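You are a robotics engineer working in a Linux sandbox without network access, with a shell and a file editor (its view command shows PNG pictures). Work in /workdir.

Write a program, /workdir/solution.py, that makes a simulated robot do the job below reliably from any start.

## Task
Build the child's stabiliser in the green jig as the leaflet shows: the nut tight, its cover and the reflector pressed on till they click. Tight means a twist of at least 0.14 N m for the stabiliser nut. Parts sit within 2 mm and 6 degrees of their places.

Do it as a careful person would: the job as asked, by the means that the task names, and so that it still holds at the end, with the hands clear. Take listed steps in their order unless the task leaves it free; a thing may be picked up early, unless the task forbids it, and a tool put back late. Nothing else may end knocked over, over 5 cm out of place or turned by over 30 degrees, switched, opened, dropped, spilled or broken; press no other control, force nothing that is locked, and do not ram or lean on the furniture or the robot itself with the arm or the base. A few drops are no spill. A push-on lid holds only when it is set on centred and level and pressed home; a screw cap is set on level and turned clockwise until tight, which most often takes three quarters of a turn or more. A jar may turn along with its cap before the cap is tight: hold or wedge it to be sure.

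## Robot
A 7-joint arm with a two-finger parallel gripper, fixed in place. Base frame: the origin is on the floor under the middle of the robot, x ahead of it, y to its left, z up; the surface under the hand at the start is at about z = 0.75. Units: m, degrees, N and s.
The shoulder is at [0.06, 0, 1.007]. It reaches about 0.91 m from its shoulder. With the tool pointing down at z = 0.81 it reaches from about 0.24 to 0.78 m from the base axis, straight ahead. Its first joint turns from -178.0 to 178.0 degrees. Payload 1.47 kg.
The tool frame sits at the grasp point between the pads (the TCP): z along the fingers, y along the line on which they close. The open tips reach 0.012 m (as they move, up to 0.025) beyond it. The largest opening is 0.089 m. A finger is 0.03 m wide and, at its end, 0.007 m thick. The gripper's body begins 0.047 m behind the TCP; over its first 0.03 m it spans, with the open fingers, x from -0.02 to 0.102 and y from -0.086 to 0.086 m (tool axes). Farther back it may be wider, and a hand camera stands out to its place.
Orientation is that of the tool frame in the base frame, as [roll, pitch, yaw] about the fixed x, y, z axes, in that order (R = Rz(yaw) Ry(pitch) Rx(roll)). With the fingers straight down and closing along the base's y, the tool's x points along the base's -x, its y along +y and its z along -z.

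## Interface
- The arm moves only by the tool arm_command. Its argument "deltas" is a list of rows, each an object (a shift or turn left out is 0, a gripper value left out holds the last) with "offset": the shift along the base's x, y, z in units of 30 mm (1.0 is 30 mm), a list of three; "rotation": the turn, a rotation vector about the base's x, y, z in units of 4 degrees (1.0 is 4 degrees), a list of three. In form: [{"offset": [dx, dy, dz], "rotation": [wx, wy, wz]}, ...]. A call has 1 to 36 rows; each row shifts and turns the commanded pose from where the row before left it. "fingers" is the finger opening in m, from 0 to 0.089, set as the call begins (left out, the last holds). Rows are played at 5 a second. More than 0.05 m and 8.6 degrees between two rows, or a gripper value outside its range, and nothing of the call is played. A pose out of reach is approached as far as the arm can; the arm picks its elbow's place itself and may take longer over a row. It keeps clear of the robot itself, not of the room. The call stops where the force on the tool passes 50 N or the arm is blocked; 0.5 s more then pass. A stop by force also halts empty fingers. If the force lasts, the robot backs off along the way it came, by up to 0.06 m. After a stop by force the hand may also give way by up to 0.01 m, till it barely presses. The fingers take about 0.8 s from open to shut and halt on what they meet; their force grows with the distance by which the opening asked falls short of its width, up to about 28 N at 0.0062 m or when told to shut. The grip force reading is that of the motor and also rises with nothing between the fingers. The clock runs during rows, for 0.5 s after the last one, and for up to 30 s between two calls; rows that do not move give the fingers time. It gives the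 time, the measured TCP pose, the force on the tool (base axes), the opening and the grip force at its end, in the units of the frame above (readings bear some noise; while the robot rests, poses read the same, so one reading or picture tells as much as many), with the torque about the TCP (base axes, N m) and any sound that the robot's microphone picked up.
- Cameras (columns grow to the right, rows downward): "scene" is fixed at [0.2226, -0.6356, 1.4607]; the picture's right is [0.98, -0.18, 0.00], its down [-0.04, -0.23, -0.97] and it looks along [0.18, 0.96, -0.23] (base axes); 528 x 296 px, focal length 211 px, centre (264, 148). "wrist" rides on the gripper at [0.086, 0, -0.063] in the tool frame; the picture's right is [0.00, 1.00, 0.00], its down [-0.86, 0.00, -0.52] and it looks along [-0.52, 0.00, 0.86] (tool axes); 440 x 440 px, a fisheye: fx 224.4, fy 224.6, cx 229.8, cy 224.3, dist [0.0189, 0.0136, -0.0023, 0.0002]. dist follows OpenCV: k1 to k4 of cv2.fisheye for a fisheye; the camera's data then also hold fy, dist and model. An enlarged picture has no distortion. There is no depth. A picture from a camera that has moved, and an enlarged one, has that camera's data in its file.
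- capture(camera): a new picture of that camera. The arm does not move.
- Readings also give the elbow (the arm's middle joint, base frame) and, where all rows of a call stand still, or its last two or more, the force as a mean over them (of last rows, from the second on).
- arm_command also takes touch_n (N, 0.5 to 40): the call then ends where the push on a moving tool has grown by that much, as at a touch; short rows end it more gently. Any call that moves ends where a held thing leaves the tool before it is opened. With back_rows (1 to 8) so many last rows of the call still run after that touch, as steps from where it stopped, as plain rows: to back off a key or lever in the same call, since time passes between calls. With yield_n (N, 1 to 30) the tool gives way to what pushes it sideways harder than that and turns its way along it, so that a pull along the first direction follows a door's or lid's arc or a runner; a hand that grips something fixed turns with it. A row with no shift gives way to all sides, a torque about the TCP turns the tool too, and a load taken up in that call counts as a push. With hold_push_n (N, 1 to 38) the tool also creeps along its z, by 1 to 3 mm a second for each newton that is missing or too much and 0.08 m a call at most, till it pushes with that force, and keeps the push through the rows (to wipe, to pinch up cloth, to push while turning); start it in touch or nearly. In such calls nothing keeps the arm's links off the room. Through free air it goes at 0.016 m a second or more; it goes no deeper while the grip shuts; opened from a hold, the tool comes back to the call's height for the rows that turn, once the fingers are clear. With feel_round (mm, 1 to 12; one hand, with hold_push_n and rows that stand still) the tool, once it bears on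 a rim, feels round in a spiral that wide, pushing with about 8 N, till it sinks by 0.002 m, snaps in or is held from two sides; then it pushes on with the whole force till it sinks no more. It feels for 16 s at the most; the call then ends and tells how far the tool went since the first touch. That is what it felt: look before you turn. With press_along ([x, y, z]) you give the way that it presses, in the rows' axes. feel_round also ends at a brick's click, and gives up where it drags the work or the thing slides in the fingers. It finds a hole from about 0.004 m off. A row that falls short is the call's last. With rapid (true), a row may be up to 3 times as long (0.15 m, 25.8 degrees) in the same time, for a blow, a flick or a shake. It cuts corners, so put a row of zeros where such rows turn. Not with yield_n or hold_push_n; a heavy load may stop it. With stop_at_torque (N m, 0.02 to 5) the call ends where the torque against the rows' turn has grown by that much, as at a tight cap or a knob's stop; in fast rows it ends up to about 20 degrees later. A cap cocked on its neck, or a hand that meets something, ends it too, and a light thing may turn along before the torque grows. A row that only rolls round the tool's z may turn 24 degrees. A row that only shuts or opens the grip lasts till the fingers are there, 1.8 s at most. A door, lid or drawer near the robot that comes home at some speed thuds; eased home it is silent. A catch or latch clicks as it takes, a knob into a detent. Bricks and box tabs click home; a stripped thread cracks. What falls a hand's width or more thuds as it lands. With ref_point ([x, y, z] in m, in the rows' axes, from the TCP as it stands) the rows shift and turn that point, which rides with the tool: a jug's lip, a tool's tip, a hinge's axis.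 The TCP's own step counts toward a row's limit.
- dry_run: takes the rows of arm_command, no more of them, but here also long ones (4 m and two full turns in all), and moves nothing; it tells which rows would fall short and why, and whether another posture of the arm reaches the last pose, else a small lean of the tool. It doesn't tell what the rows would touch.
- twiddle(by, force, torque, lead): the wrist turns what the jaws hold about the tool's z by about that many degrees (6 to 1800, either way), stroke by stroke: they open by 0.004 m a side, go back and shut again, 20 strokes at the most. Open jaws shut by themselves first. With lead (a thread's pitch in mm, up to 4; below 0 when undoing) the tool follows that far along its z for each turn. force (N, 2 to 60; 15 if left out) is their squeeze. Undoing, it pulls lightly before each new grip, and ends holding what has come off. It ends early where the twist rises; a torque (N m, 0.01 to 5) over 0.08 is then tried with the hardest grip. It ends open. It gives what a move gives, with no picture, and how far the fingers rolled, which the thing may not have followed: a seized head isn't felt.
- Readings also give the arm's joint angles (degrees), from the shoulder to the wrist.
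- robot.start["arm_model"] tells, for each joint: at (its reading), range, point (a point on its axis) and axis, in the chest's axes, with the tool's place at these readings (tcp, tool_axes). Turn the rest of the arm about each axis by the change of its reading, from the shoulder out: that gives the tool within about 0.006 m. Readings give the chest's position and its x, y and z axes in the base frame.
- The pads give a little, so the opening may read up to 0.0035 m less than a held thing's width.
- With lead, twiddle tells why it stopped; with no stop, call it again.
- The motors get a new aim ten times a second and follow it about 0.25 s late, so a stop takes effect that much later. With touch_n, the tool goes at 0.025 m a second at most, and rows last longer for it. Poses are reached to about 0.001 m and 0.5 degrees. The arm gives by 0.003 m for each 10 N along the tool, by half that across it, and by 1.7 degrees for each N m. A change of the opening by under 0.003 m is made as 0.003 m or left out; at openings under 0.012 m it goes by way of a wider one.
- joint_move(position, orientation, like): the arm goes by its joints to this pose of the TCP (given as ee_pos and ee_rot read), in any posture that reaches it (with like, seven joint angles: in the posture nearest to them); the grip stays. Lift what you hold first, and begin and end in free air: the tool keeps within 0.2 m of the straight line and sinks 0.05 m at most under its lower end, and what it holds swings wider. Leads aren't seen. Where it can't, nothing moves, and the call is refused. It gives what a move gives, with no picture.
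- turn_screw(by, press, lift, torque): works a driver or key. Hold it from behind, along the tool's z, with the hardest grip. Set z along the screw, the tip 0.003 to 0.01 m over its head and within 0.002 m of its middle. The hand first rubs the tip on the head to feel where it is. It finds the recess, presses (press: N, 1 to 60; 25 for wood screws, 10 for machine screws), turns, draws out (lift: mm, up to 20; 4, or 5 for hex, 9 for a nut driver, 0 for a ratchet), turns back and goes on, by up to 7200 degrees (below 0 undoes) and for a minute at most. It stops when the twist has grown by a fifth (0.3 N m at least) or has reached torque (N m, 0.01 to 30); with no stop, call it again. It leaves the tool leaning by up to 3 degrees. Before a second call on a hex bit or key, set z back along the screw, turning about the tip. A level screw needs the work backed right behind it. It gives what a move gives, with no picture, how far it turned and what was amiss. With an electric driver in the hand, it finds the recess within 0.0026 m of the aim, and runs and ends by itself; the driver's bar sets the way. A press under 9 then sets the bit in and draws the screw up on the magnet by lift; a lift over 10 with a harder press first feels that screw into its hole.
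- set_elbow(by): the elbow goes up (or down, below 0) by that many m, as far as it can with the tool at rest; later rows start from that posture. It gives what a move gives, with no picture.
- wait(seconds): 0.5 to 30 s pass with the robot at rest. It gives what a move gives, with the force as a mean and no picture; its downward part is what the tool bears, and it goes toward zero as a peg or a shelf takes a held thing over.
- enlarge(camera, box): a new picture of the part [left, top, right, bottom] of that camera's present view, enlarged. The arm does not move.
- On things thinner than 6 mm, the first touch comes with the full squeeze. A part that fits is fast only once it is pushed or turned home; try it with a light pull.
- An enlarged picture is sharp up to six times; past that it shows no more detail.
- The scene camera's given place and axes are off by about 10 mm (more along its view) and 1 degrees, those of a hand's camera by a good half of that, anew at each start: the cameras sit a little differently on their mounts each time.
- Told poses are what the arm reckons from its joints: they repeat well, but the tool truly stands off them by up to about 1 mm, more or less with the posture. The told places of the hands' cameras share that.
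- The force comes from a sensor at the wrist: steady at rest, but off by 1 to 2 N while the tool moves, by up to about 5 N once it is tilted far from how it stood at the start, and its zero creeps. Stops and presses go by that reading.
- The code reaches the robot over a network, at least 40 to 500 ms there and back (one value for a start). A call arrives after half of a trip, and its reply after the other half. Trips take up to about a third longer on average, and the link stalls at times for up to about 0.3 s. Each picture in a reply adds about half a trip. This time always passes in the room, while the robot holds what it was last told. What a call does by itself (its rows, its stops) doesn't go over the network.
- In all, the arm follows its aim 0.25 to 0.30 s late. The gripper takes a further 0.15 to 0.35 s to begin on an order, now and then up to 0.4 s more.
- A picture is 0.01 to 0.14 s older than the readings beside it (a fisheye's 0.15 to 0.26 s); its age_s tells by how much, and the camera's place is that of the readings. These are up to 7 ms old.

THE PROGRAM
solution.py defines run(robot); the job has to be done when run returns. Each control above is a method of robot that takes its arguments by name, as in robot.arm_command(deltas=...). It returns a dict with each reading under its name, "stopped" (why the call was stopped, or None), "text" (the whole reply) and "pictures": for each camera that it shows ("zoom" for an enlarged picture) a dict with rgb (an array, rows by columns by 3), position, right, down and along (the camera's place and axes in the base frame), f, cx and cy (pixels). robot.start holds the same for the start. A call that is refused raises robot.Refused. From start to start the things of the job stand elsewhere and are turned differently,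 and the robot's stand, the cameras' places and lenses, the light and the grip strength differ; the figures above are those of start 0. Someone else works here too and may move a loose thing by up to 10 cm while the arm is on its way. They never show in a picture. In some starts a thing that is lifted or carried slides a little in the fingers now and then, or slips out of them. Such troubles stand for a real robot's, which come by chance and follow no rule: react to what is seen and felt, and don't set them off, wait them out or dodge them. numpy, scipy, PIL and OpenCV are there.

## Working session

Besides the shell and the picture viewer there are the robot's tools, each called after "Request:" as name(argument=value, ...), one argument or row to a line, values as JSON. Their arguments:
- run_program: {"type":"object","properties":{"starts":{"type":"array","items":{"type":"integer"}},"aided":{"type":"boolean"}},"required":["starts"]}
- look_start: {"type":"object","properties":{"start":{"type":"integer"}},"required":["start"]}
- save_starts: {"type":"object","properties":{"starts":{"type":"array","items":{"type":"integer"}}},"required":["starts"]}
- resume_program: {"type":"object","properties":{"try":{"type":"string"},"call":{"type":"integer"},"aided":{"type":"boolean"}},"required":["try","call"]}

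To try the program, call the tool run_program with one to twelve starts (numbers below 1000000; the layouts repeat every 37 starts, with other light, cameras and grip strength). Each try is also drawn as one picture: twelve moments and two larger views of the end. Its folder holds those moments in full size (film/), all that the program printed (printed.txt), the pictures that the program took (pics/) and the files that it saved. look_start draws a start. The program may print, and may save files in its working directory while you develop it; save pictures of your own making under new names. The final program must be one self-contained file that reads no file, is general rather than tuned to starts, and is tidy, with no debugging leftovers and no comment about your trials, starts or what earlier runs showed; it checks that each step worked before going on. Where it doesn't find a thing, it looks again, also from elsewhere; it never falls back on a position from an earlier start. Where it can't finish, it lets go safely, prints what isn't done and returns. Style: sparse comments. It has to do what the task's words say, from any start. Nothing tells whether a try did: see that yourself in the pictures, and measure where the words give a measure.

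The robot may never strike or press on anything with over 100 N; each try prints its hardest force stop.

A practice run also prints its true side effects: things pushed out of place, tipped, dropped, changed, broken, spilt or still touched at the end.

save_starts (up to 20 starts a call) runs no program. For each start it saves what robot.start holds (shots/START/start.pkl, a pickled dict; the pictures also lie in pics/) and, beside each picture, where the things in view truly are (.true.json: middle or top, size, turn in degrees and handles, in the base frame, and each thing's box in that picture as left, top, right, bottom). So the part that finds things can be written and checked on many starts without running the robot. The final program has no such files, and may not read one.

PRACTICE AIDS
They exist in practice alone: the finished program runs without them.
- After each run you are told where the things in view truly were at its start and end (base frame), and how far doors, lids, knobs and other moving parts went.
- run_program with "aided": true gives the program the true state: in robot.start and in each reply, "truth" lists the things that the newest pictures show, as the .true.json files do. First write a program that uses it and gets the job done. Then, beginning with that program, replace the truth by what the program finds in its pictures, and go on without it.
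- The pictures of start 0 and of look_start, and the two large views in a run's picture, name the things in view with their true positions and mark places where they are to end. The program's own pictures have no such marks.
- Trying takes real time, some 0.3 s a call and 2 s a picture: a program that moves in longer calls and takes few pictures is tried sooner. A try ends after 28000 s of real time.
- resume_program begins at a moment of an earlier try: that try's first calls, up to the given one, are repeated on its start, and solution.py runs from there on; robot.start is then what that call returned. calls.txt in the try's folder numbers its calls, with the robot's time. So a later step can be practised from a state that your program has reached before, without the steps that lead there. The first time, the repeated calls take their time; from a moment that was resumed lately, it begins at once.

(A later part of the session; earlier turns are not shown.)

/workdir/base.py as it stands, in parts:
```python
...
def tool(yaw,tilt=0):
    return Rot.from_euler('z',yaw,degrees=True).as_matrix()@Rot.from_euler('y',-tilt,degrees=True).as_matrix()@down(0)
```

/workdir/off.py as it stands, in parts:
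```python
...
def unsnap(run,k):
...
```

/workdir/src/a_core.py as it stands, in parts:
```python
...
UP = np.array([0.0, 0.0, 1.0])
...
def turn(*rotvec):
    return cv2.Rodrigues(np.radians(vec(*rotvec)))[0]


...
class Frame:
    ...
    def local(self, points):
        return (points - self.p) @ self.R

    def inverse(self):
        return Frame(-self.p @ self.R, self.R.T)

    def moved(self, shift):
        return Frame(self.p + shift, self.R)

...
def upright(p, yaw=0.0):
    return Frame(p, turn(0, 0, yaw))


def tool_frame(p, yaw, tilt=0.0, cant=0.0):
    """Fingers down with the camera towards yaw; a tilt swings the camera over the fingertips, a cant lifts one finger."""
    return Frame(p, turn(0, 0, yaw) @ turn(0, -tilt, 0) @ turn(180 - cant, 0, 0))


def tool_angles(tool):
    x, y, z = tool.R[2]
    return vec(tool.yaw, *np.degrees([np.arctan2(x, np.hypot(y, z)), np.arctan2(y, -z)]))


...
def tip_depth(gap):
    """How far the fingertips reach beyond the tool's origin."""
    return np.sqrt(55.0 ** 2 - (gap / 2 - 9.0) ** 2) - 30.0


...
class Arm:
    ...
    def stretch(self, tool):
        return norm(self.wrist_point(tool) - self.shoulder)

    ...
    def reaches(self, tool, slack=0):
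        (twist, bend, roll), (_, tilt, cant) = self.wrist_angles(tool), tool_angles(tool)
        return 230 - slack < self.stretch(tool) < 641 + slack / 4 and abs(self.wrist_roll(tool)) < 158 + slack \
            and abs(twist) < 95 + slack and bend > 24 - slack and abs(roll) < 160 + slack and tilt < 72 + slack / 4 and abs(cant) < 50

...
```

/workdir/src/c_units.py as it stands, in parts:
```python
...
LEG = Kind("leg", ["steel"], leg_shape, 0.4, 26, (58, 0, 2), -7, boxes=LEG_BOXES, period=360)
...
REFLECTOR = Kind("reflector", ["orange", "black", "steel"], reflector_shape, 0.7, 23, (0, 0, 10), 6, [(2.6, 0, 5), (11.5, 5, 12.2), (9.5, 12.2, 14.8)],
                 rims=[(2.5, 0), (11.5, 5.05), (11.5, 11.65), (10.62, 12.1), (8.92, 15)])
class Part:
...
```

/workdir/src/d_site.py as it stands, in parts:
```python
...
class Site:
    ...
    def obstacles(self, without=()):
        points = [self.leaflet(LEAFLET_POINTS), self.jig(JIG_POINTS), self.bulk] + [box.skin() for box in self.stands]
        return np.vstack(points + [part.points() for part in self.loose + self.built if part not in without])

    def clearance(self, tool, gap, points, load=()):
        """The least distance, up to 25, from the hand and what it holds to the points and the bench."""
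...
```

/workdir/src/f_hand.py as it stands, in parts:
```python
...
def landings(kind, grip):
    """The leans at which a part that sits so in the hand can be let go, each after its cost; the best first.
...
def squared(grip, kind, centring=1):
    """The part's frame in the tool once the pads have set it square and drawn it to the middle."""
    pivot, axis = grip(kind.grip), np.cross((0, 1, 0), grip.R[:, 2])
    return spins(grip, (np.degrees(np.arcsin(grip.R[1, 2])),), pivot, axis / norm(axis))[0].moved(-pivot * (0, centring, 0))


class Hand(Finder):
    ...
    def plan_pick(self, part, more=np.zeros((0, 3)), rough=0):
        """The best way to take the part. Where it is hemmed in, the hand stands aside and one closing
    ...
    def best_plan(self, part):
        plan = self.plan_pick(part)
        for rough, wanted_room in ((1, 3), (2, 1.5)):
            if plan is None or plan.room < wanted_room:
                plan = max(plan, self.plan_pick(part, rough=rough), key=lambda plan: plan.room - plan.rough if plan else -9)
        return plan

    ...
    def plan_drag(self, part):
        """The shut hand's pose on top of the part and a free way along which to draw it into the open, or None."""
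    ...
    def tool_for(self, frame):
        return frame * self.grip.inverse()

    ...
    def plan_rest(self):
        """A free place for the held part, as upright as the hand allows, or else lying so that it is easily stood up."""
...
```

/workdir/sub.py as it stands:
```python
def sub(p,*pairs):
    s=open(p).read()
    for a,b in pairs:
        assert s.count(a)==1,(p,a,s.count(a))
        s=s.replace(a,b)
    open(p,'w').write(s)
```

```bash
cd /workdir && cat t38.py; echo ------; cat t35.py; echo ------; cat ev.py; echo -----; cat ev.out | tail -70; ls runs | tail -12
```

```text
from off import *
s=unsnap('039_start12',1); arm=s.arm
def stand(F,n=0):
    p=Part(BOLT,F,True); t=time.time(); pl=s.plan_pick(p)
    if pl is None or pl.room<3: pl=max(pl,s.plan_pick(p,rough=True),key=lambda plan: plan.room-plan.rough if plan else -9)
    if not pl: return 'noplan'
    s.held=p; s.grip=squared(pl.tool.inverse()*F,BOLT); arm.gap=10; arm.tool=pl.tool.moved(UP*20)
    f=s.plan_rest(); print('  ',np.round(tool_angles(pl.tool)),round(pl.room,1),'->',s.jig.local(f.p).round(),round(f.lean),np.round(tool_angles(s.tool_for(f))),round(time.time()-t,1))
    s.held=None
    return n if f.lean<20 or n>3 else stand(f,n+1)
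s.loose=[p for p in s.loose if p.kind is not BOLT]; s.failed_grips=[]
for u,v in ((175,-45),(-100,-70),(60,50)):
  for yaw in range(0,360,60):
    R=turn(0,0,s.jig.yaw+yaw)@turn(0,94,0); F=Frame(s.jig(u,v,9)-R[:,2]*30*(u!=175),R)
    if min(b.at(F).distance(s.obstacles()).min() for b in BOLT.boxes)<0: continue
    print(u,v,yaw,stand(F))
s=unsnap('034_start9',2); t=time.time(); print(len(s.way_to(s.failed_grips[-1].moved(UP*31))),time.time()-t)
------
from off import *
import copy
from multiprocessing import Pool
cv2.setNumThreads(1)
JIGS=[(0.46,0.346),(0.495,0.452),(0.318,0.489),(0.389,0.488),(0.424,0.382),(0.53,0.42),(0.39,0.35)]
def moved_site(d):
    s=unsnap('039_start19',2); d=np.r_[vec(*d)*1e3-s.jig.p[:2],0]
    s.jig=s.jig.moved(d); s.leaflet=s.leaflet.moved(d); s.bulk=s.bulk+d; s.clutter=s.clutter+d; s.bare[:,:3]+=d
    for p in s.built: p.frame=p.frame.moved(d)
    for b in s.stands: b.frame=b.frame.moved(d)
    s.held=None; s.loose=[]; s.failed_grips=[]; return s
def one(seed):
    rng=np.random.default_rng(seed)
    while True:
        s=moved_site(JIGS[rng.integers(len(JIGS))]); arm=s.arm
        s.leaflet=s.leaflet.moved(s.jig.R@vec(rng.uniform(-10,8),rng.uniform(-10,5),0))
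        a=rng.uniform(0,360); q=upright((340,110,0),a)(rng.uniform(40,105),0,0); p=s.jig(q); dist=norm((p-arm.shoulder)[:2])
        if dist<885 and s.leaflet.local(p)[0]>238 and min(b.distance(p+UP*3) for b in s.stands)>28 and q[0]<425: break
    lean=29*(rng.random()<0.3); R=turn(0,0,rng.uniform(0,360))@turn(0,lean,0)
    F=Frame(p-UP*(REFLECTOR.body@R[2]).min(),R); part=Part(REFLECTOR,F,lean>0); s.loose=[part]
    arm.tool=tool_frame(s.jig(0,0,130),135,0); arm.gap=35; out=[seed,q[:2].round(),round(dist),lean]; t=time.process_time()
    def go(g,load=()): w=s.way_to(g,load); arm.tool=g; return len(w)
    try:
        st='view'; go(s.viewpoint(part.middle+UP*5,170))
        plan=s.plan_pick(part)
        if plan is None or plan.room<3: plan=max(plan,s.plan_pick(part,rough=True),key=lambda plan: plan.room-plan.rough if plan else -9)
        if plan is None: return out+['NOPLAN']
        out+=[np.round(tool_angles(plan.tool)),round(plan.room,1),'R'*plan.rough,plan.tool.local(F(REFLECTOR.grip)).round(1)]
        arm.gap=plan.gap; st='in'; go(plan.tool.moved(UP*33)); s.loose=[]
        s.held=part; s.grip=squared(plan.tool.inverse()*F,REFLECTOR); arm.gap=23; arm.tool=plan.tool.moved(UP*20)
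        if not plan.rough:
            try: st='seat'; f=s.plan_seat(STEPS[-1]); st='out'; out+=[go(s.tool_for(f.moved(UP*18)),s.load())]; return out+['ok',round(time.process_time()-t)]
            except Trouble as e: out+=[st+' '+str(e)]
        st='rest'; f=s.plan_rest(); st='out2'; out+=[go(s.tool_for(f.moved(UP*18)),s.load()),round(f.lean)]
        return out+['ok',round(time.process_time()-t)]
    except (Trouble,Lost) as e: return out+['FAIL',st,str(e)]
if __name__=='__main__':
    with Pool(2) as p: R=p.map(one,eval(sys.argv[1]),1)
    for r in sorted(R,key=lambda r:r[2]):
        if r[-2]!='ok' or r[2]>860 or len(sys.argv)>2: print(*r)
    print(sum(r[-2]=='ok' for r in R),len(R))
------
exec(open('/workdir/off.py').read())
import os
from multiprocessing import Pool
cv2.setNumThreads(1)
def un(x):
    if isinstance(x,list): return [un(v) for v in x]
    if isinstance(x,tuple) and x and isinstance(x[0],str):
        if x[0]=='K': return globals()[x[1].upper()]
        if x[0]=='F': return Kind(x[1],[],None,0,0,(0,0,0),0,x[2])
        if x[0]=='S': return [s for s in STEPS if s.name==x[1]][0]
        if x[0]=='D': return {un(a):un(b) for a,b in x[1]}
        if x[0]=='O':
            o=object.__new__(globals()[x[1]]); vars(o).update({k:un(v) for k,v in x[2].items()}); return o
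    return x
def sample(f):
    d=pickle.load(open(f,'rb')); s=un(d['job']); s.camera.arm=s.arm
    for k,v in dict(finds=[]).items():
        if not hasattr(s,k): setattr(s,k,v)
    s.fakes=[p for p in s.loose if p.kind.from_above is None]
    s.loose=[p for p in s.loose if p.kind.from_above is not None or p.kind.name not in ('leg','wheel')]
    return d,s,globals()[d['kind'].upper()],[mk(v) for v in d['views']]
def one(f):
    d,s,kind,views=sample(f); t=d['truth']; c=vec(*t['centre'])*1e3; t0=time.process_time()
    name=f.split('/')[-2][:3]+'_'+f.split('/')[-2].split('start')[1]+'_'+f[-6:-4]
    if len(views)<2 or c[2]<700: return name,kind.name,None
    sights=[s.sight(v) for v in views]
    F,sup=s.pose_of(kind,sights,d['guess']) if hasattr(s,'pose_of') else find_pose(sights,kind,d['guess'],s.known(),s.screens(),s.on_ground)
    ims=[draw(v,F(v.outline(kind.outline,F)[::2,:3]),k=1) if F else v.rgb for v in views]
    cv2.imwrite(f'/workdir/pics/ev/{name}.jpg',np.hstack(ims)[...,::-1])
    if F is None: return name,kind.name,(999,999,0,t['tilt'],0,0,s.jig.local(c))
    tl=t['tilt']; dl=abs(F.lean-tl)
    if kind.two_way: dl=min(dl,abs(180-F.lean-tl))
    return name,kind.name,(norm(F(kind.middle)-c),dl,sup,tl,F.lean,time.process_time()-t0,s.jig.local(c),SHOWN.get(id(F),9) if "SHOWN" in globals() else 9)
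if __name__=='__main__':
    os.makedirs('/workdir/pics/ev',exist_ok=True)
    fs=sorted(glob.glob('/workdir/runs/*/d[0-9][0-9].pkl'))
    if len(sys.argv)>1: fs=[f for f in fs if any(a in (f.split('/')[-2][:3]+'_'+f.split('/')[-2].split('start')[1]+'_'+f[-6:-4]) or a==pickle.load(open(f,'rb'))['kind'] for a in sys.argv[1:])]
    with Pool(2) as p: R=p.map(one,fs,1)
    good={}
    for n,k,r in sorted(R,key=lambda r:r[1]):
        if r is None: continue
        ok=r[0]<3.5 and r[1]<9
        good.setdefault(k,[]).append((ok,r[2],r[5],r[-1] if len(r)>7 else 9))
        if not ok: print(n,k,'err %.1f dl %.0f sup %.2f true %.0f est %.0f'%r[:5],r[6].round())
    for k,v in good.items(): print(k,sum(x[0] for x in v),'/',len(v),'sup',np.round(sorted(x[1] for x in v if x[0]),2)[:6],'cpu %.1f'%max(x[2] for x in v),'shown',np.round(sorted(x[3] for x in v if x[0]),2)[:4])
-----
033_39_04 leg err 4.1 dl 0 sup 0.58 true 90 est 90 [231. -17.  17.]
033_48_02 nut err 25.2 dl 81 sup 0.19 true 0 est 81 [-111.  -39.    4.]
033_51_01 reflector err 2.6 dl 20 sup 0.20 true 135 est 155 [26.  1. 46.]
033_48_06 wheel err 6.8 dl 176 sup 0.39 true 180 est 4 [-75.  -8.  16.]
033_54_06 wheel err 6.5 dl 177 sup 0.38 true 180 est 3 [-247.    0.   13.]
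bush 3 / 3 sup [0.71 0.79 0.81] cpu 9.5 shown [0.7  0.71 0.75]
cover 9 / 9 sup [0.15 0.23 0.29 0.35 0.36 0.38] cpu 36.0 shown [-0.02  0.01  0.06  0.08]
leg 11 / 12 sup [0.52 0.58 0.58 0.6  0.6  0.61] cpu 35.4 shown [0.39 0.52 0.56 0.56]
nut 8 / 9 sup [0. 0. 0. 0. 0. 0.] cpu 23.0 shown [-0.18 -0.15 -0.14 -0.14]
reflector 9 / 10 sup [0.52 0.65 0.65 0.65 0.68 0.73] cpu 33.7 shown [0.15 0.29 0.3  0.34]
washer 19 / 19 sup [0.   0.   0.   0.55 0.58 0.61] cpu 21.1 shown [-0.46 -0.39 -0.26  0.15]
wheel 4 / 6 sup [0.36 0.42 0.42 0.5 ] cpu 45.5 shown [0.15 0.17 0.23 0.29]
040_start15
040_start16
040_start19
041_start0
042_start16
043_start16
044_start20
044_start21
044_start22
044_start23
044_start24
044_start25
```

```bash
cd /workdir; ls -l --time-style=full-iso ev.out ev.py e1.py e2.py e3.py src/ | cut -c30-; cat e3.py; diff src_044/c_units.py src/c_units.py
```

```text
2 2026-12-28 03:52:55.008977362 +0000 e1.py
8 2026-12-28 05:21:37.015186910 +0000 e2.py
5 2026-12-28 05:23:13.214375890 +0000 e3.py
0 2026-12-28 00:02:08.383241052 +0000 ev.out
4 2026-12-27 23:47:14.604553593 +0000 ev.py



9 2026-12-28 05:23:13.240308939 +0000 a_core.py
9 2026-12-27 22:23:44.079590088 +0000 b_view.py
9 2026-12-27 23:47:14.597165688 +0000 c_things.py
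6 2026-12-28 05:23:13.241600756 +0000 c_units.py
3 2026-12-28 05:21:37.035997774 +0000 d_site.py
6 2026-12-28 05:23:13.241898345 +0000 e_find.py
7 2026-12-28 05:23:13.242333731 +0000 f_hand.py
9 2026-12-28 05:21:37.036160808 +0000 g_job.py
from sub import sub
sub('src/a_core.py',
("from functools import lru_cache","from contextlib import suppress\nfrom functools import lru_cache"),
('''        twist, bend, roll = self.wrist_angles(tool)
        return 230''','''        (twist, bend, roll), (_, tilt, cant) = self.wrist_angles(tool), tool_angles(tool)
        return 230'''),
("and tool_angles(tool)[1] < 72 + slack / 4","and tilt < 72 + slack / 4 and abs(cant) < 50"))
sub('src/c_units.py',
("bore=(0, 0), period=0, two_way=False):","bore=(0, 0), rims=(), period=0, two_way=False):"),
('''        edges = [ring(r, z, min(int(4 * r), 90)) for r, *ends in self.round for z in ends]
''','''        edges = [ring(r, z, min(int(4 * r), 90)) for r, z in rims or [(r, z) for r, *ends in self.round for z in ends]]
'''),
('''[(2.6, 0, 5), (11.5, 5, 12.2), (9.5, 12.2, 14.8)])''','''[(2.6, 0, 5), (11.5, 5, 12.2), (9.5, 12.2, 14.8)],
                 rims=[(2.5, 0), (11.5, 5.05), (11.5, 11.65), (10.62, 12.1), (8.92, 15)])'''),
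('ramp(yellow, 0.12, 0.3)','ramp(yellow, 0.26, 0.4)'),
('''    """The places, at about that level, of patches that may be the part."""
    view = sight.view
    patches = cv2.morphologyEx((sight.evidence(kind, known) > 0.5).astype(np.uint8), cv2.MORPH_OPEN, np.ones((3, 3)))
    _, _, stats, middles = cv2.connectedComponentsWithStats(cv2.morphologyEx(patches, cv2.MORPH_CLOSE, np.ones((5, 5))))
    for (_, _, wide, high, area), way in zip(stats[1:], view.ray(middles[1:])):
        point = view.eye.p + way * (level - view.eye.p[2]) / way[2]
        scale = view.scale(point)
        if area / scale ** 2 > 5 * kind.size and max(wide, high) / scale < 2.7 * kind.size + 4:
            yield point
''','''    """The places, at about that level, of patches that may be the part, and whether they are of its main stuff."""
    view, alike = sight.view, sight.evidence(kind, known) > 0.5
    for main, image in ((True, alike & (sight.maps[kind.stuffs[0]] > 0.5)), (False, alike)):
        patches = cv2.morphologyEx(image.astype(np.uint8), cv2.MORPH_OPEN, np.ones((3, 3)))
        _, _, stats, middles = cv2.connectedComponentsWithStats(cv2.morphologyEx(patches, cv2.MORPH_CLOSE, np.ones((5, 5))))
        for (_, _, wide, high, area), way in zip(stats[1:], view.ray(middles[1:])):
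            point = view.eye.p + way * (level - view.eye.p[2]) / way[2]
            scale = view.scale(point)
            if area / scale ** 2 > 5 * kind.size and max(wide, high) / scale < 2.7 * kind.size + 4:
                yield point, main
'''),
('''        merit *= bonus * ramp((points - floor(points))[:, 2].min(), -12, -5)
        if kind is REFLECTOR:
            merit *= 0.2 + np.mean([lens_agrees(sight, frame) for sight in sights])
        fits.append((merit, support, frame))
''','''        height = (points - floor(points))[:, 2].min()
        borne = ramp(height, -12, -5) * ramp(min(height, cKDTree(known).query(points)[0].min()), 35, 22)
        if kind is REFLECTOR:
            merit *= 0.2 + np.mean([lens_agrees(sight, frame) for sight in sights])
        fits.append((merit * bonus * borne, support * borne, frame))
'''),
('''        frame = frame * Frame(2 * kind.middle, turn(0, 180, 0))
    return frame, support''','''        frame = frame * Frame(2 * kind.middle, turn(0, 180, 0))
    if support > 0.3 and frame.lean < 45:
        frame, support = max((frame, support), fit(views, kind.shape, frame, (1, 1, 1, 4, 4, spin / 5), (0.8, 0.5, 0.3), boxes, frame.R), key=lambda f: f[1])
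    return frame, support and support * ramp(shade(frame(kind.body)).mean(), -0.1, 0.25)'''))
sub('src/e_find.py',
('''        self.map_bench(sights)

''','''        self.map_bench(sights)
        for cover in [part for part in self.loose if part.kind is COVER]:  # from afar, an upturned reflector looks the same
            with suppress(Trouble):
                self.measure(cover)

'''),
('''            for spot in sorted(spots, key=lambda spot: norm(spot - near)):
''','''            for spot, _ in sorted(spots, key=lambda spot: norm(spot[0] - near) - 150 * spot[1]):
'''))
sub('src/f_hand.py',
('TILTS = (0, 10, -10, 20, -20, 30, 38, 45, 52, 60)','TILTS = (0, 10, -10, 20, -20, 30, 38, 45, 52, 60, 64)'),
('''def standable(kind, own_tilt):
    """Whether a part held at this tilt can be set upright with the camera off the bench."""
    return -30 - kind.grip[2] / 2.5 < own_tilt < 78
''','''def landings(kind, grip):
    """The leans at which a part that sits so in the hand can be let go, each after its cost; the best first.
    It drops by as much as the fingertips reach below it."""
    squat, own_tilt = kind.size < kind.width, tilt_of(grip.R[:, 2])
    leans = vec(0, 5, 10, 15, *[29] * int(squat), *range(90, 181, 10))
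    tilts = own_tilt - np.sign(own_tilt) * leans
    ups = np.array([np.sin(np.radians(tilts)), 0 * tilts, -np.cos(np.radians(tilts))])
    middles, halves = half_hand(kind.width)
    below = (grip(kind.body) @ ups).min(0) - middles @ ups + halves @ np.abs(ups)
    costs = np.where(leans < 90, leans / (6 if squat else 2), leans / 2 - 25) + 5 * np.maximum(below.max(0) - 0.5, 0)
    possible = (below[2:].max(0) < 0) & (np.abs(tilts) < 72)
    return sorted(zip(costs[possible], leans[possible]))
'''),
('''        A rough grip is only good for moving the part to a better place."""
        kind, axis, point = part.kind, part.frame.R[:, 2], part.frame(part.kind.grip)
        height = max(2.5, point[2] - self.on_ground(point)[2])
        leans = 12 < part.frame.lean < 168
        if kind is LEG:
            best, period, offsets = part.frame.yaw + 180, 360, (0,)
        elif leans and not (rough and part.frame.lean < 45):
''','''        A rough grip is only good for moving the part to a better place; the roughest are canted."""
        kind, axis, lean = part.kind, part.frame.R[:, 2], part.frame.lean
        point = part.frame(kind.grip if lean < 135 else UP * (kind.low + 1.2))
        height = max(2.5, point[2] - self.on_ground(point)[2])
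        if kind is LEG:
            best, period, offsets = part.frame.yaw + 180, 360, (0, 180)
        elif 12 < lean < 168 and not (rough and lean < 45):
'''),
('''        for offset, tilt in product(offsets, TILTS + (34, 41, 48, 56, 64) * rough):
            R = tool_frame(point, best + offset, tilt).R
''','''        for offset, tilt, cant in product(offsets, TILTS + (34, 41, 48, 56) * bool(rough), (10, -10, 20, -20) if rough > 1 else (0,)):
            R = tool_frame(point, best + offset, tilt, cant).R
'''),
('''            merit -= (abs(wrap(offset, period)) / 2 if period else 0) + 15 * (not standable(kind, own_tilt))
''','''            merit -= (abs(wrap(offset, period)) / 2 if period else 0) + abs(cant) / 3
'''),
('''            for across in (0, 5, -5, 9, -9, 12, -12) + (14, -14) * rough:
                depth = min(14, pad_depth(R[2], height - min(1.5, height / 5), across))
                if abs(own_tilt) < 66 and not rough:
                    depth = min(depth, pad_depth(axis @ R, kind.grip[2] - kind.low, across))
                if depth > 1.8 - 0.3 * rough:
                    tool = Frame(point - R @ vec(across, 0, tip_depth(kind.width) - depth), R)
                    yield merit + 3 * min(depth, 15 - abs(across), 6) + depth / 4 - abs(across) / 4, tool

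    def plan_pick(self, part, more=np.zeros((0, 3)), rough=False):''','''            for across in (0, 5, -5, 9, -9, 12, -12) + (14, -14) * bool(rough):
                deepest = min(14, pad_depth(R[2], height - min(1.5, height / 5) - (kind.width / 2 + 12) * abs(R[2, 1]), across))
                if abs(own_tilt) < 66 and lean < 45 and not rough:
                    deepest = min(deepest, pad_depth(axis @ R, kind.grip[2] - kind.low, across))
                options = []
                for depth in {deepest, min(deepest, 4), min(deepest, 2)} if lean > 45 else {deepest}:
                    if depth > (1.5 + kind.width / 2 * abs(R[2, 1]) if rough else 1.8):
                        tool = Frame(point - R @ vec(across, 0, tip_depth(kind.width) - depth), R)
                        costs = [cost for cost, _ in landings(kind, tool.inverse() * part.frame)] if lean > 45 else [0]
                        options.append((merit + 3 * min(depth, 15 - abs(across), 6) + depth / 4 - abs(across) / 4 - min(costs, default=80), tool))
                yield from sorted(options, key=lambda option: -option[0])[:1]

    def plan_pick(self, part, more=np.zeros((0, 3)), rough=0):'''),
("part.kind.width, 13 * rough","part.kind.width, 13 * bool(rough)"),
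("if self.on_stand(part) or rolls and not rough else","if self.on_stand(part) or rolls and not rough or rough > 1 else"),
('''        plan = self.plan_pick(part)
        if plan is None or plan.room < 3:
            plan = max(plan, self.plan_pick(part, rough=True), key=lambda plan: plan.room - plan.rough if plan else -9)
''','''        plan = self.best_plan(part)
'''),
('''    def lower(self, goal, touch=4):''','''    def best_plan(self, part):
        plan = self.plan_pick(part)
        for rough, wanted_room in ((1, 3), (2, 1.5)):
            if plan is None or plan.room < wanted_room:
                plan = max(plan, self.plan_pick(part, rough=rough), key=lambda plan: plan.room - plan.rough if plan else -9)
        return plan

    def lower(self, goal, touch=4):'''),
('''                    for yaw, tilt in product(range(0, 360, 15), TILTS):
                        tool = tool_frame(point, yaw, tilt) * Frame((15 * np.sign(tilt), 0, -tip_depth(0)))
                        options.append((gain - abs(tilt) / 10 - abs(arm.wrist_roll(tool)) / 50, len(options), tool, way))
        for _, _, tool, way in sorted(options, reverse=True):
            poses = [tool.moved(way * share) for share in (0, 0.5, 1)] + [arm.pulled_in(tool.moved(UP * up)) for up in (12, 30, 60)]
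            if arm.reaches(tool, 10) and self.clearance(tool, 0, points[::11]) > 2 and self.clearance(tool.moved(UP * 2), 0, own) > 0 \\
                    and all(self.clearance(pose, 0, points) > 2 and arm.reaches(pose, 10) for pose in poses):
                return tool, way
        return None
''','''                    options += [(gain - cost, len(options) + k, tool, way) for k, (cost, tool) in enumerate(presses(tuple(point)))]
        for _, _, tool, way in sorted(options, reverse=True):
            poses = [tool.moved(way * share) for share in (1, 0.5, 0)] + [arm.pulled_in(tool.moved(UP * up)) for up in (12, 30, 60)]
            if all(self.clearance(pose, 0, points) > 2 and arm.reaches(pose, 10) for pose in poses):
                return tool, way
        return None
'''),
('''        for heading, length in product(range(0, 360, 20), (45, 25)):
''','''
        @lru_cache(None)
        def presses(point):
            tools = [(abs(tilt) / 10 + abs(cant) / 3, tool_frame(point, yaw, tilt, cant) * Frame((15 * np.sign(tilt), 8 * np.sign(cant), -tip_depth(0))))
                     for yaw, tilt, cant in product(range(0, 360, 15), TILTS, (0, 20, -20, 40, -40))]
            return [(cost + abs(arm.wrist_roll(tool)) / 50, tool) for cost, tool in tools if arm.reaches(tool, 10)
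                    and self.clearance(tool, 0, points[::5]) > 2 and self.clearance(tool.moved(UP * 2), 0, own) > 0]

        for heading, length in product(range(0, 360, 20), (45, 25)):
'''),
('''        leans = [0, 5, 10, 15] + [25, 35] * int(kind.size < kind.width) + list(range(90, 181, 10))
''',''),
('''            return plan and plan.room > 5 and self.arm.reaches(plan.tool, -5) and standable(kind, 1.1 * tilt_of(frame.R[:, 2] @ plan.tool.R))

        for lean, spot in product(leans, spots):''','''            return plan and plan.room > 5 and self.arm.reaches(plan.tool, -5) and any(cost < 8 for cost, _ in landings(kind, plan.tool.inverse() * frame))

        for (_, lean), spot in product(landings(kind, self.grip), spots):'''))
59c59
<     def __init__(self, name, stuffs, from_above, bar, width, grip, low, drums=(), boxes=(), bore=(0, 0), period=0, two_way=False):
---
>     def __init__(self, name, stuffs, from_above, bar, width, grip, low, drums=(), boxes=(), bore=(0, 0), rims=(), period=0, two_way=False):
68c68
<         edges = [ring(r, z, min(int(4 * r), 90)) for r, *ends in self.round for z in ends]
---
>         edges = [ring(r, z, min(int(4 * r), 90)) for r, z in rims or [(r, z) for r, *ends in self.round for z in ends]]
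107c107,108
< REFLECTOR = Kind("reflector", ["orange", "black", "steel"], reflector_shape, 0.7, 23, (0, 0, 10), 6, [(2.6, 0, 5), (11.5, 5, 12.2), (9.5, 12.2, 14.8)])
---
> REFLECTOR = Kind("reflector", ["orange", "black", "steel"], reflector_shape, 0.7, 23, (0, 0, 10), 6, [(2.6, 0, 5), (11.5, 5, 12.2), (9.5, 12.2, 14.8)],
>                  rims=[(2.5, 0), (11.5, 5.05), (11.5, 11.65), (10.62, 12.1), (8.92, 15)])
127c128
<             "pink": ramp(red, 0.1, 0.25) * ramp(yellow, -0.2, -0.35), "orange": ramp(red, 0.02, 0.1) * ramp(yellow, 0.12, 0.3),
---
>             "pink": ramp(red, 0.1, 0.25) * ramp(yellow, -0.2, -0.35), "orange": ramp(red, 0.02, 0.1) * ramp(yellow, 0.26, 0.4),
219,227c220,229
<     """The places, at about that level, of patches that may be the part."""
<     view = sight.view
<     patches = cv2.morphologyEx((sight.evidence(kind, known) > 0.5).astype(np.uint8), cv2.MORPH_OPEN, np.ones((3, 3)))
<     _, _, stats, middles = cv2.connectedComponentsWithStats(cv2.morphologyEx(patches, cv2.MORPH_CLOSE, np.ones((5, 5))))
<     for (_, _, wide, high, area), way in zip(stats[1:], view.ray(middles[1:])):
<         point = view.eye.p + way * (level - view.eye.p[2]) / way[2]
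<         scale = view.scale(point)
<         if area / scale ** 2 > 5 * kind.size and max(wide, high) / scale < 2.7 * kind.size + 4:
<             yield point
---
>     """The places, at about that level, of patches that may be the part, and whether they are of its main stuff."""
>     view, alike = sight.view, sight.evidence(kind, known) > 0.5
>     for main, image in ((True, alike & (sight.maps[kind.stuffs[0]] > 0.5)), (False, alike)):
>         patches = cv2.morphologyEx(image.astype(np.uint8), cv2.MORPH_OPEN, np.ones((3, 3)))
>         _, _, stats, middles = cv2.connectedComponentsWithStats(cv2.morphologyEx(patches, cv2.MORPH_CLOSE, np.ones((5, 5))))
>         for (_, _, wide, high, area), way in zip(stats[1:], view.ray(middles[1:])):
>             point = view.eye.p + way * (level - view.eye.p[2]) / way[2]
>             scale = view.scale(point)
>             if area / scale ** 2 > 5 * kind.size and max(wide, high) / scale < 2.7 * kind.size + 4:
>                 yield point, main
301c303,304
<         merit *= bonus * ramp((points - floor(points))[:, 2].min(), -12, -5)
---
>         height = (points - floor(points))[:, 2].min()
>         borne = ramp(height, -12, -5) * ramp(min(height, cKDTree(known).query(points)[0].min()), 35, 22)
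304c307
<         fits.append((merit, support, frame))
---
>         fits.append((merit * bonus * borne, support * borne, frame))
321c324,326
<     return frame, support
---
>     if support > 0.3 and frame.lean < 45:
>         frame, support = max((frame, support), fit(views, kind.shape, frame, (1, 1, 1, 4, 4, spin / 5), (0.8, 0.5, 0.3), boxes, frame.R), key=lambda f: f[1])
>     return frame, support and support * ramp(shade(frame(kind.body)).mean(), -0.1, 0.25)
```

```bash
cd /workdir && python3 - <<'E'
from sub import sub
sub('t38.py',("pl=s.plan_pick(p)\n    if pl is None or pl.room<3: pl=max(pl,s.plan_pick(p,rough=True),key=lambda plan: plan.room-plan.rough if plan else -9)","pl=s.best_plan(p)"))
sub('t35.py',("plan=s.plan_pick(part)\n        if plan is None or plan.room<3: plan=max(plan,s.plan_pick(part,rough=True),key=lambda plan: plan.room-plan.rough if plan else -9)\n        if plan is None: return out+['NOPLAN']","plan=s.best_plan(part)\n        if plan is None:\n            d=s.plan_drag(part); return out+['NOPLAN',d and (np.round(tool_angles(d[0])),(s.jig.R.T@d[1]).round()),round(time.process_time()-t)]"))
E
cat > t42.py <<'E'
from off import *
def show(s,p):
    t=time.time(); pl=s.best_plan(p)
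    print(p.kind.name,s.jig.local(p.frame.p).round(),round(p.frame.lean),'->',pl and (np.round(tool_angles(pl.tool)),round(pl.room,1),pl.rough,pl.gap,pl.tool.local(p.frame(p.kind.grip)).round(1)),round(time.time()-t,1),flush=True)
    if not pl or pl.room<1.2:
        t=time.time(); d=s.plan_drag(p); print('   drag',d and (np.round(tool_angles(d[0])),(s.jig.R.T@d[1]).round()),round(time.time()-t,1),flush=True)
    if pl:
        s.held=p; s.grip=squared(pl.tool.inverse()*p.frame,p.kind); s.arm.gap=p.kind.width; s.arm.tool=pl.tool.moved(UP*20)
        lo=s.loose; s.loose=[q for q in lo if q is not p]
        t=time.time()
        try: f=s.plan_rest(); print('   rest',s.jig.local(f.p).round(),round(f.lean),np.round(tool_angles(s.tool_for(f))),[(round(c),l) for c,l in landings(p.kind,s.grip)][:4],round(time.time()-t,1),flush=True)
        except Lost as e: print('   ',e); f=None
        s.loose=lo; s.held=None
        return f
if __name__=='__main__':
    s=unsnap('044_start22',1); s.failed_grips=[]; s.loose=[p for p in s.loose if p.kind is not REFLECTOR]
    show(s,Part(REFLECTOR,s.jig*upright((308.9,154.3,0))))
    s=unsnap('044_start25',1); s.failed_grips=[]; s.loose=[p for p in s.loose if p.kind is not LEG]
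    show(s,Part(LEG,s.jig*upright((238,38,20),-4)))
    s=unsnap('044_start23',3); s.failed_grips=[]; s.loose=[p for p in s.loose if p.kind is not REFLECTOR]
    for u,v in ((162,63),(200,-50),(-120,-40)):
        F=s.jig*Frame((u,v,15),turn(180,0,0))
        for _ in range(3):
            F=show(s,Part(REFLECTOR,F,True))
            if F is None or F.lean<35: break
        print()
E
(timeout 570 python3 t42.py > t42.out 2>&1 &) ; timeout 570 python3 t38.py; cat t42.out
```

```text
   [135.  38.   0.] 8 -> [208. -55.   1.] 5 [-105.  -51.   -0.] 0.3
175 -45 0 0
   [-39.  60.   0.] 0.5 -> [-180.  -53.    0.] 0 [135. -34.  -0.] 4.8
175 -45 180 0
   [15.  0.  0.] 8 -> [166. -71.  10.] 90 [135.  -4.   0.] 2.2
   [135.  45.   0.] 8 -> [207. -53.   0.] 0 [-105.  -45.    0.] 0.2
175 -45 240 1
   [75. 45.  0.] 8 -> [198. -71.   0.] 0 [-105.  -49.   -0.] 0.2
175 -45 300 0
   [135.  45.   0.] 8 -> [-180.  -53.    0.] 0 [135. -49.   0.] 0.1
-100 -70 0 0
   [171.  48.   0.] 0.7 -> [-180.  -53.    0.] 0 [137. -46.   0.] 9.6
-100 -70 60 0
   [-45.  60.   0.] 7.4 -> [-180.  -53.    0.] 0 [135. -34.   0.] 0.1
-100 -70 180 0
   [15. 30.  0.] 8 -> [-188.  -53.    3.] 15 [135. -49.   0.] 0.1
-100 -70 240 0
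   [-45. -10.   0.] 2.5 -> [-187.  -57.    3.] 15 [-15.  69.   0.] 0.8
60 50 0 0
   [-33.  45.   0.] 3.9 -> [-180.  -53.    0.] 0 [134. -49.  -0.] 2.1
60 50 180 0
16 0.6650047302246094
reflector [309. 154.   0.] 0 -> None 3.2
   drag (array([-60., -10., -40.]), array([ 26., -37.,   0.])) 7.9
leg [238.  38.  20.] 0 -> (array([-94.,  48., -10.]), np.float64(1.8), 2, 33, array([-14. ,  -0. ,  10.9])) 1.0
```

```bash
cd /workdir && sleep 20; cat t42.out
```

```text
reflector [309. 154.   0.] 0 -> None 3.2
   drag (array([-60., -10., -40.]), array([ 26., -37.,   0.])) 7.9
leg [238.  38.  20.] 0 -> (array([-94.,  48., -10.]), np.float64(1.8), 2, 33, array([-14. ,  -0. ,  10.9])) 1.0
   rest [220. -67. 165.] 90 [127. -42.   0.] [(20, np.float64(90.0)), (25, np.float64(100.0)), (30, np.float64(110.0)), (35, np.float64(120.0))] 10.0
reflector [162.  63.  15.] 180 -> (array([-115.,    0.,    0.]), np.float64(2.4), 0, 37, array([-5. ,  0. , 21.4])) 9.7
   rest [427. -40.  16.] 120 [85. 60. -0.] [(35, np.float64(120.0)), (40, np.float64(130.0)), (45, np.float64(140.0)), (50, np.float64(150.0))] 0.1
reflector [427. -40.  16.] 120 -> (array([-95.,  30.,   0.]), 8, 0, 30, array([-5. ,  0. , 19.8])) 0.1
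   rest [416. -34.  11.] 90 [130.  -0.   0.] [(20, np.float64(90.0)), (25, np.float64(100.0)), (30, np.float64(110.0)), (35, np.float64(120.0))] 1.8
reflector [416. -34.  11.] 90 -> (array([-50.,   0.,   0.]), 8, 0, 37, array([-9.,  0., 15.])) 0.0
   rest [424. -38.   1.] 29 [70. 61. -0.] [(5, np.float64(29.0)), (20, np.float64(90.0)), (34, np.float64(100.0)), (59, np.float64(110.0))] 0.1
```

```bash
cd /workdir && cat > t43.py <<'E'
from off import *
s=unsnap('044_start25',1); s.failed_grips=[]; s.loose=[p for p in s.loose if p.kind is not LEG]; arm=s.arm
p=Part(LEG,s.jig*upright((238,38,20),-4))
print(s.jig.p,s.jig.yaw,s.jig.local(arm.shoulder),s.jig.local(s.leaflet.p),s.leaflet.yaw-s.jig.yaw)
pts=s.obstacles([p])
for b in s.stands: print(s.jig.local(b.frame.p),b.frame.yaw-s.jig.yaw,b.span.tolist())
for x in (48,58):
  for tilt in (0,-10,-20,-25,-30):
    o=[]
    for cant in (-30,-20,-10,0,10,20,30):
        R=tool_frame((0,0,0),p.frame.yaw+180,tilt,cant).R
        t=Frame(p.frame(x,0,2)-R[:,2]*(tip_depth(26)-7),R)
        o.append(f'{arm.stretch(t):.0f}{"+" if arm.reaches(t,13) else "-"}{s.clearance(t,33,pts):5.1f}')
    print(x,tilt,' | '.join(o))
E
python3 t43.py; grep -h "plan_pick.*leg" runs/04*/log.txt runs/039*/log.txt | cut -c1-100 | head -30
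```

```text
[719.2  -30.96 749.78] -90.00061854096852 [ -31.05 -659.1   257.22] [56.58 82.    0.  ] -0.05850426476852988
[367.5 -71.   20. ] 90.00061854096852 [[-25.0, 25.0], [-25.0, 25.0], [-20.0, -10.0]]
[367.5 -71.   20. ] 90.00061854096852 [[-3.0, 3.0], [-3.0, 3.0], [-10.0, 4.0]]
[322.5 -74.   20. ] 90.00061854096852 [[-25.0, 25.0], [-25.0, 25.0], [-20.0, -10.0]]
[322.5 -74.   20. ] 90.00061854096852 [[-3.0, 3.0], [-3.0, 3.0], [-10.0, 4.0]]
[277.5 -78.5  20. ] 90.00061854096852 [[-25.0, 25.0], [-25.0, 25.0], [-20.0, -10.0]]
[277.5 -78.5  20. ] 90.00061854096852 [[-3.0, 3.0], [-3.0, 3.0], [-10.0, 4.0]]
[232.27  39.23  20.  ] -5.999381459031483 [[-8.0, 152.0], [-22.0, 22.0], [-20.0, -12.0]]
[232.27  39.23  20.  ] -5.999381459031483 [[8.0, 32.0], [-22.0, 22.0], [-12.0, 0.0]]
[232.27  39.23  20.  ] -5.999381459031483 [[122.0, 150.0], [-22.0, 22.0], [-12.0, 36.0]]
48 0 822--12.8 | 777- -0.3 | 732-  3.4 | 687-  5.5 | 645-  3.2 | 607+  0.3 | 574+ -2.6
48 -10 809--18.6 | 763- -0.3 | 717-  1.0 | 672-  4.8 | 630+  1.4 | 593+ -1.1 | 562+ -3.5
48 -20 799--26.6 | 752- -1.9 | 705-  0.0 | 660-  2.8 | 618+ -0.4 | 582+ -2.2 | 553- -3.3
48 -25 795--31.3 | 748- -2.2 | 701- -1.0 | 655-  2.1 | 613+ -0.9 | 577+ -1.9 | 549+ -3.7
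48 -30 791--35.0 | 744- -5.5 | 697- -1.8 | 651-  0.9 | 610+ -4.8 | 574+ -3.7 | 546+ -3.9
58 0 825- -9.0 | 780- -0.5 | 735-  3.5 | 691-  7.4 | 649-  3.2 | 611+  0.3 | 578+ -2.4
58 -10 812--18.2 | 766- -0.9 | 720-  1.3 | 675-  4.8 | 633+  0.7 | 596+ -0.9 | 566+ -2.9
58 -20 801--26.4 | 754- -1.5 | 708-  0.4 | 663-  2.5 | 621+  0.2 | 585+ -2.6 | 556- -3.9
58 -25 797--31.2 | 750- -1.5 | 703- -0.2 | 658-  1.5 | 616+ -0.2 | 580+ -3.0 | 552+ -3.0
58 -30 793--35.1 | 746- -3.9 | 699- -1.2 | 653-  1.7 | 612+ -1.3 | 576+ -2.2 | 549+ -3.3
  plan_pick cpu 0.1 leg angles [133.   0.] gap 40 room 5.4 pad [ 0.   0.  15.9]
  plan_pick cpu 0.0 leg angles [132.   0.] gap 40 room 5.2 pad [ 0.   0.  15.9]
  plan_pick cpu 0.1 leg angles [134.   0.] gap 40 room 5.2 pad [ 0.   0.  15.9]
  plan_pick cpu 0.1 leg angles [137.   0.] gap 40 room 5.6 pad [ 0.   0.  15.9]
  plan_pick cpu 0.1 leg angles [137.   0.] gap 40 room 5.6 pad [ 0.   0.  15.9]
  plan_pick cpu 0.1 leg angles [141. -10.] gap 40 room 5.7 pad [-0.   0.  18.4]
  plan_pick cpu 0.1 leg angles [134.   0.] gap 40 room 6.1 pad [ 0.   0.  15.9]
  plan_pick cpu 0.1 leg angles [132.   0.] gap 40 room 5.5 pad [ 0.   0.  15.9]
  plan_pick cpu 0.0 leg None
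  plan_pick cpu 0.0 leg None
  plan_pick cpu 0.0 leg None
  plan_pick cpu 0.0 leg None
  plan_pick cpu 0.0 leg None
  plan_pick cpu 0.0 leg None
  plan_pick cpu 0.0 leg None
  plan_pick cpu 0.0 leg None
  plan_pick cpu 0.0 leg None
  plan_pick cpu 0.0 leg None
  plan_pick cpu 0.0 leg None
  plan_pick cpu 0.0 leg None
  plan_pick cpu 0.0 leg None
  plan_pick cpu 0.0 leg None
  plan_pick cpu 0.0 leg angles [133.   0.] gap 40 room 5.4 pad [ 0.   0.  15.9]
  plan_pick cpu 0.1 leg angles [137.   0.] gap 40 room 5.5 pad [ 0.   0.  15.9]
  plan_pick cpu 0.1 leg angles [134.   0.] gap 40 room 4.8 pad [ 0.   0.  15.9]
  plan_pick cpu 0.1 leg angles [133.   0.] gap 40 room 5.7 pad [ 0.   0.  15.9]
  plan_pick cpu 0.1 leg angles [132.   0.] gap 40 room 5.2 pad [ 0.   0.  15.9]
  plan_pick cpu 0.0 leg angles [134.   0.] gap 40 room 5.8 pad [ 0.   0.  15.9]
```

```bash
cd /workdir && cat t42.out | tail -n +9; ps aux | grep t42 | head -2; grep -h "reflector\b.*lean" runs/044_start23/log.txt | head -5
```

```text
reflector [416. -34.  11.] 90 -> (array([-50.,   0.,   0.]), 8, 0, 37, array([-9.,  0., 15.])) 0.0
   rest [424. -38.   1.] 29 [70. 61. -0.] [(5, np.float64(29.0)), (20, np.float64(90.0)), (34, np.float64(100.0)), (59, np.float64(110.0))] 0.1

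reflector [200. -50.  15.] 180 -> (array([90., 38.,  0.]), np.float64(0.6), 1, 30, array([-15.7,  -0. ,  25.1])) 15.0
   drag (array([-90.,   0.,   0.]), array([-41., -19.,   0.])) 9.2
   rest [425. -41.  16.] 120 [-120.  -22.   -0.] [(35, np.float64(120.0)), (40, np.float64(130.0)), (45, np.float64(140.0)), (50, np.float64(150.0))] 0.1
reflector [425. -41.  16.] 120 -> (array([60.,  0.,  0.]), np.float64(8.0), 0, 37, array([ 9. , -0. , 20.9])) 0.1
   rest [427. -41.  13.] 100 [75. 20. -0.] [(25, np.float64(100.0)), (30, np.float64(110.0)), (35, np.float64(120.0)), (39, np.float64(90.0))] 0.1
reflector [427. -41.  13.] 100 -> (array([-93.,  30.,   0.]), 8, 1, 30, array([-5. , -0. , 18.9])) 0.6
   rest [416. -37.  11.] 90 [148.  20.   0.] [(20, np.float64(90.0)), (25, np.float64(100.0)), (30, np.float64(110.0)), (37, np.float64(120.0))] 2.0

reflector [-120.  -40.   15.] 180 -> (array([-15.,  60.,   0.]), 8, 0, 37, array([-11.4,   0. ,  24.1])) 0.4
   rest [-142.  -35.   13.] 100 [135. -20.   0.] [(25, np.float64(100.0)), (30, np.float64(110.0)), (31, np.float64(90.0)), (35, np.float64(120.0))] 0.1
reflector [-142.  -35.   13.] 100 -> (array([135.,  38.,   0.]), np.float64(7.6), 0, 37, array([-9. ,  0. , 16.8])) 0.1
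   rest [-133.  -35.   11.] 90 [135.  28.  -0.] [(20, np.float64(90.0)), (25, np.float64(100.0)), (30, np.float64(110.0)), (35, np.float64(120.0))] 1.6
reflector [-133.  -35.   11.] 90 -> (array([135.,  30.,   0.]), np.float64(7.9), 0, 37, array([ 0. , -0. , 22.1])) 0.1
   rest [-121.  -35.    1.] 29 [135. -31.   0.] [(5, np.float64(29.0)), (20, np.float64(90.0)), (25, np.float64(100.0)), (38, np.float64(110.0))] 0.2

agent    11527  0.0  0.0   4320  2644 ?        S    05:27   0:00 grep t42
     o109 best_of reflector 0.00 [-90.3 -55.5  -0. ] lean 0 moved [0. 0. 0.]
     o112 LOCATE reflector guess [20.8 54.4  0. ] 0.34 [21.9 86.2  8.8] lean 95
     o113 LOCATE reflector guess [165.6  66.2   0. ] 0.65 [161.5  63.6   7.7] lean 180
     o114 best_of reflector 0.52 [161.8  63.6  15.2] lean 180 moved [ 0.1 -0.  -0.1]
     o115 pinpoint reflector 0.54 [161.3  63.5  15.5] lean 180 moved [ 0.2 -0.2 -0.3]
```

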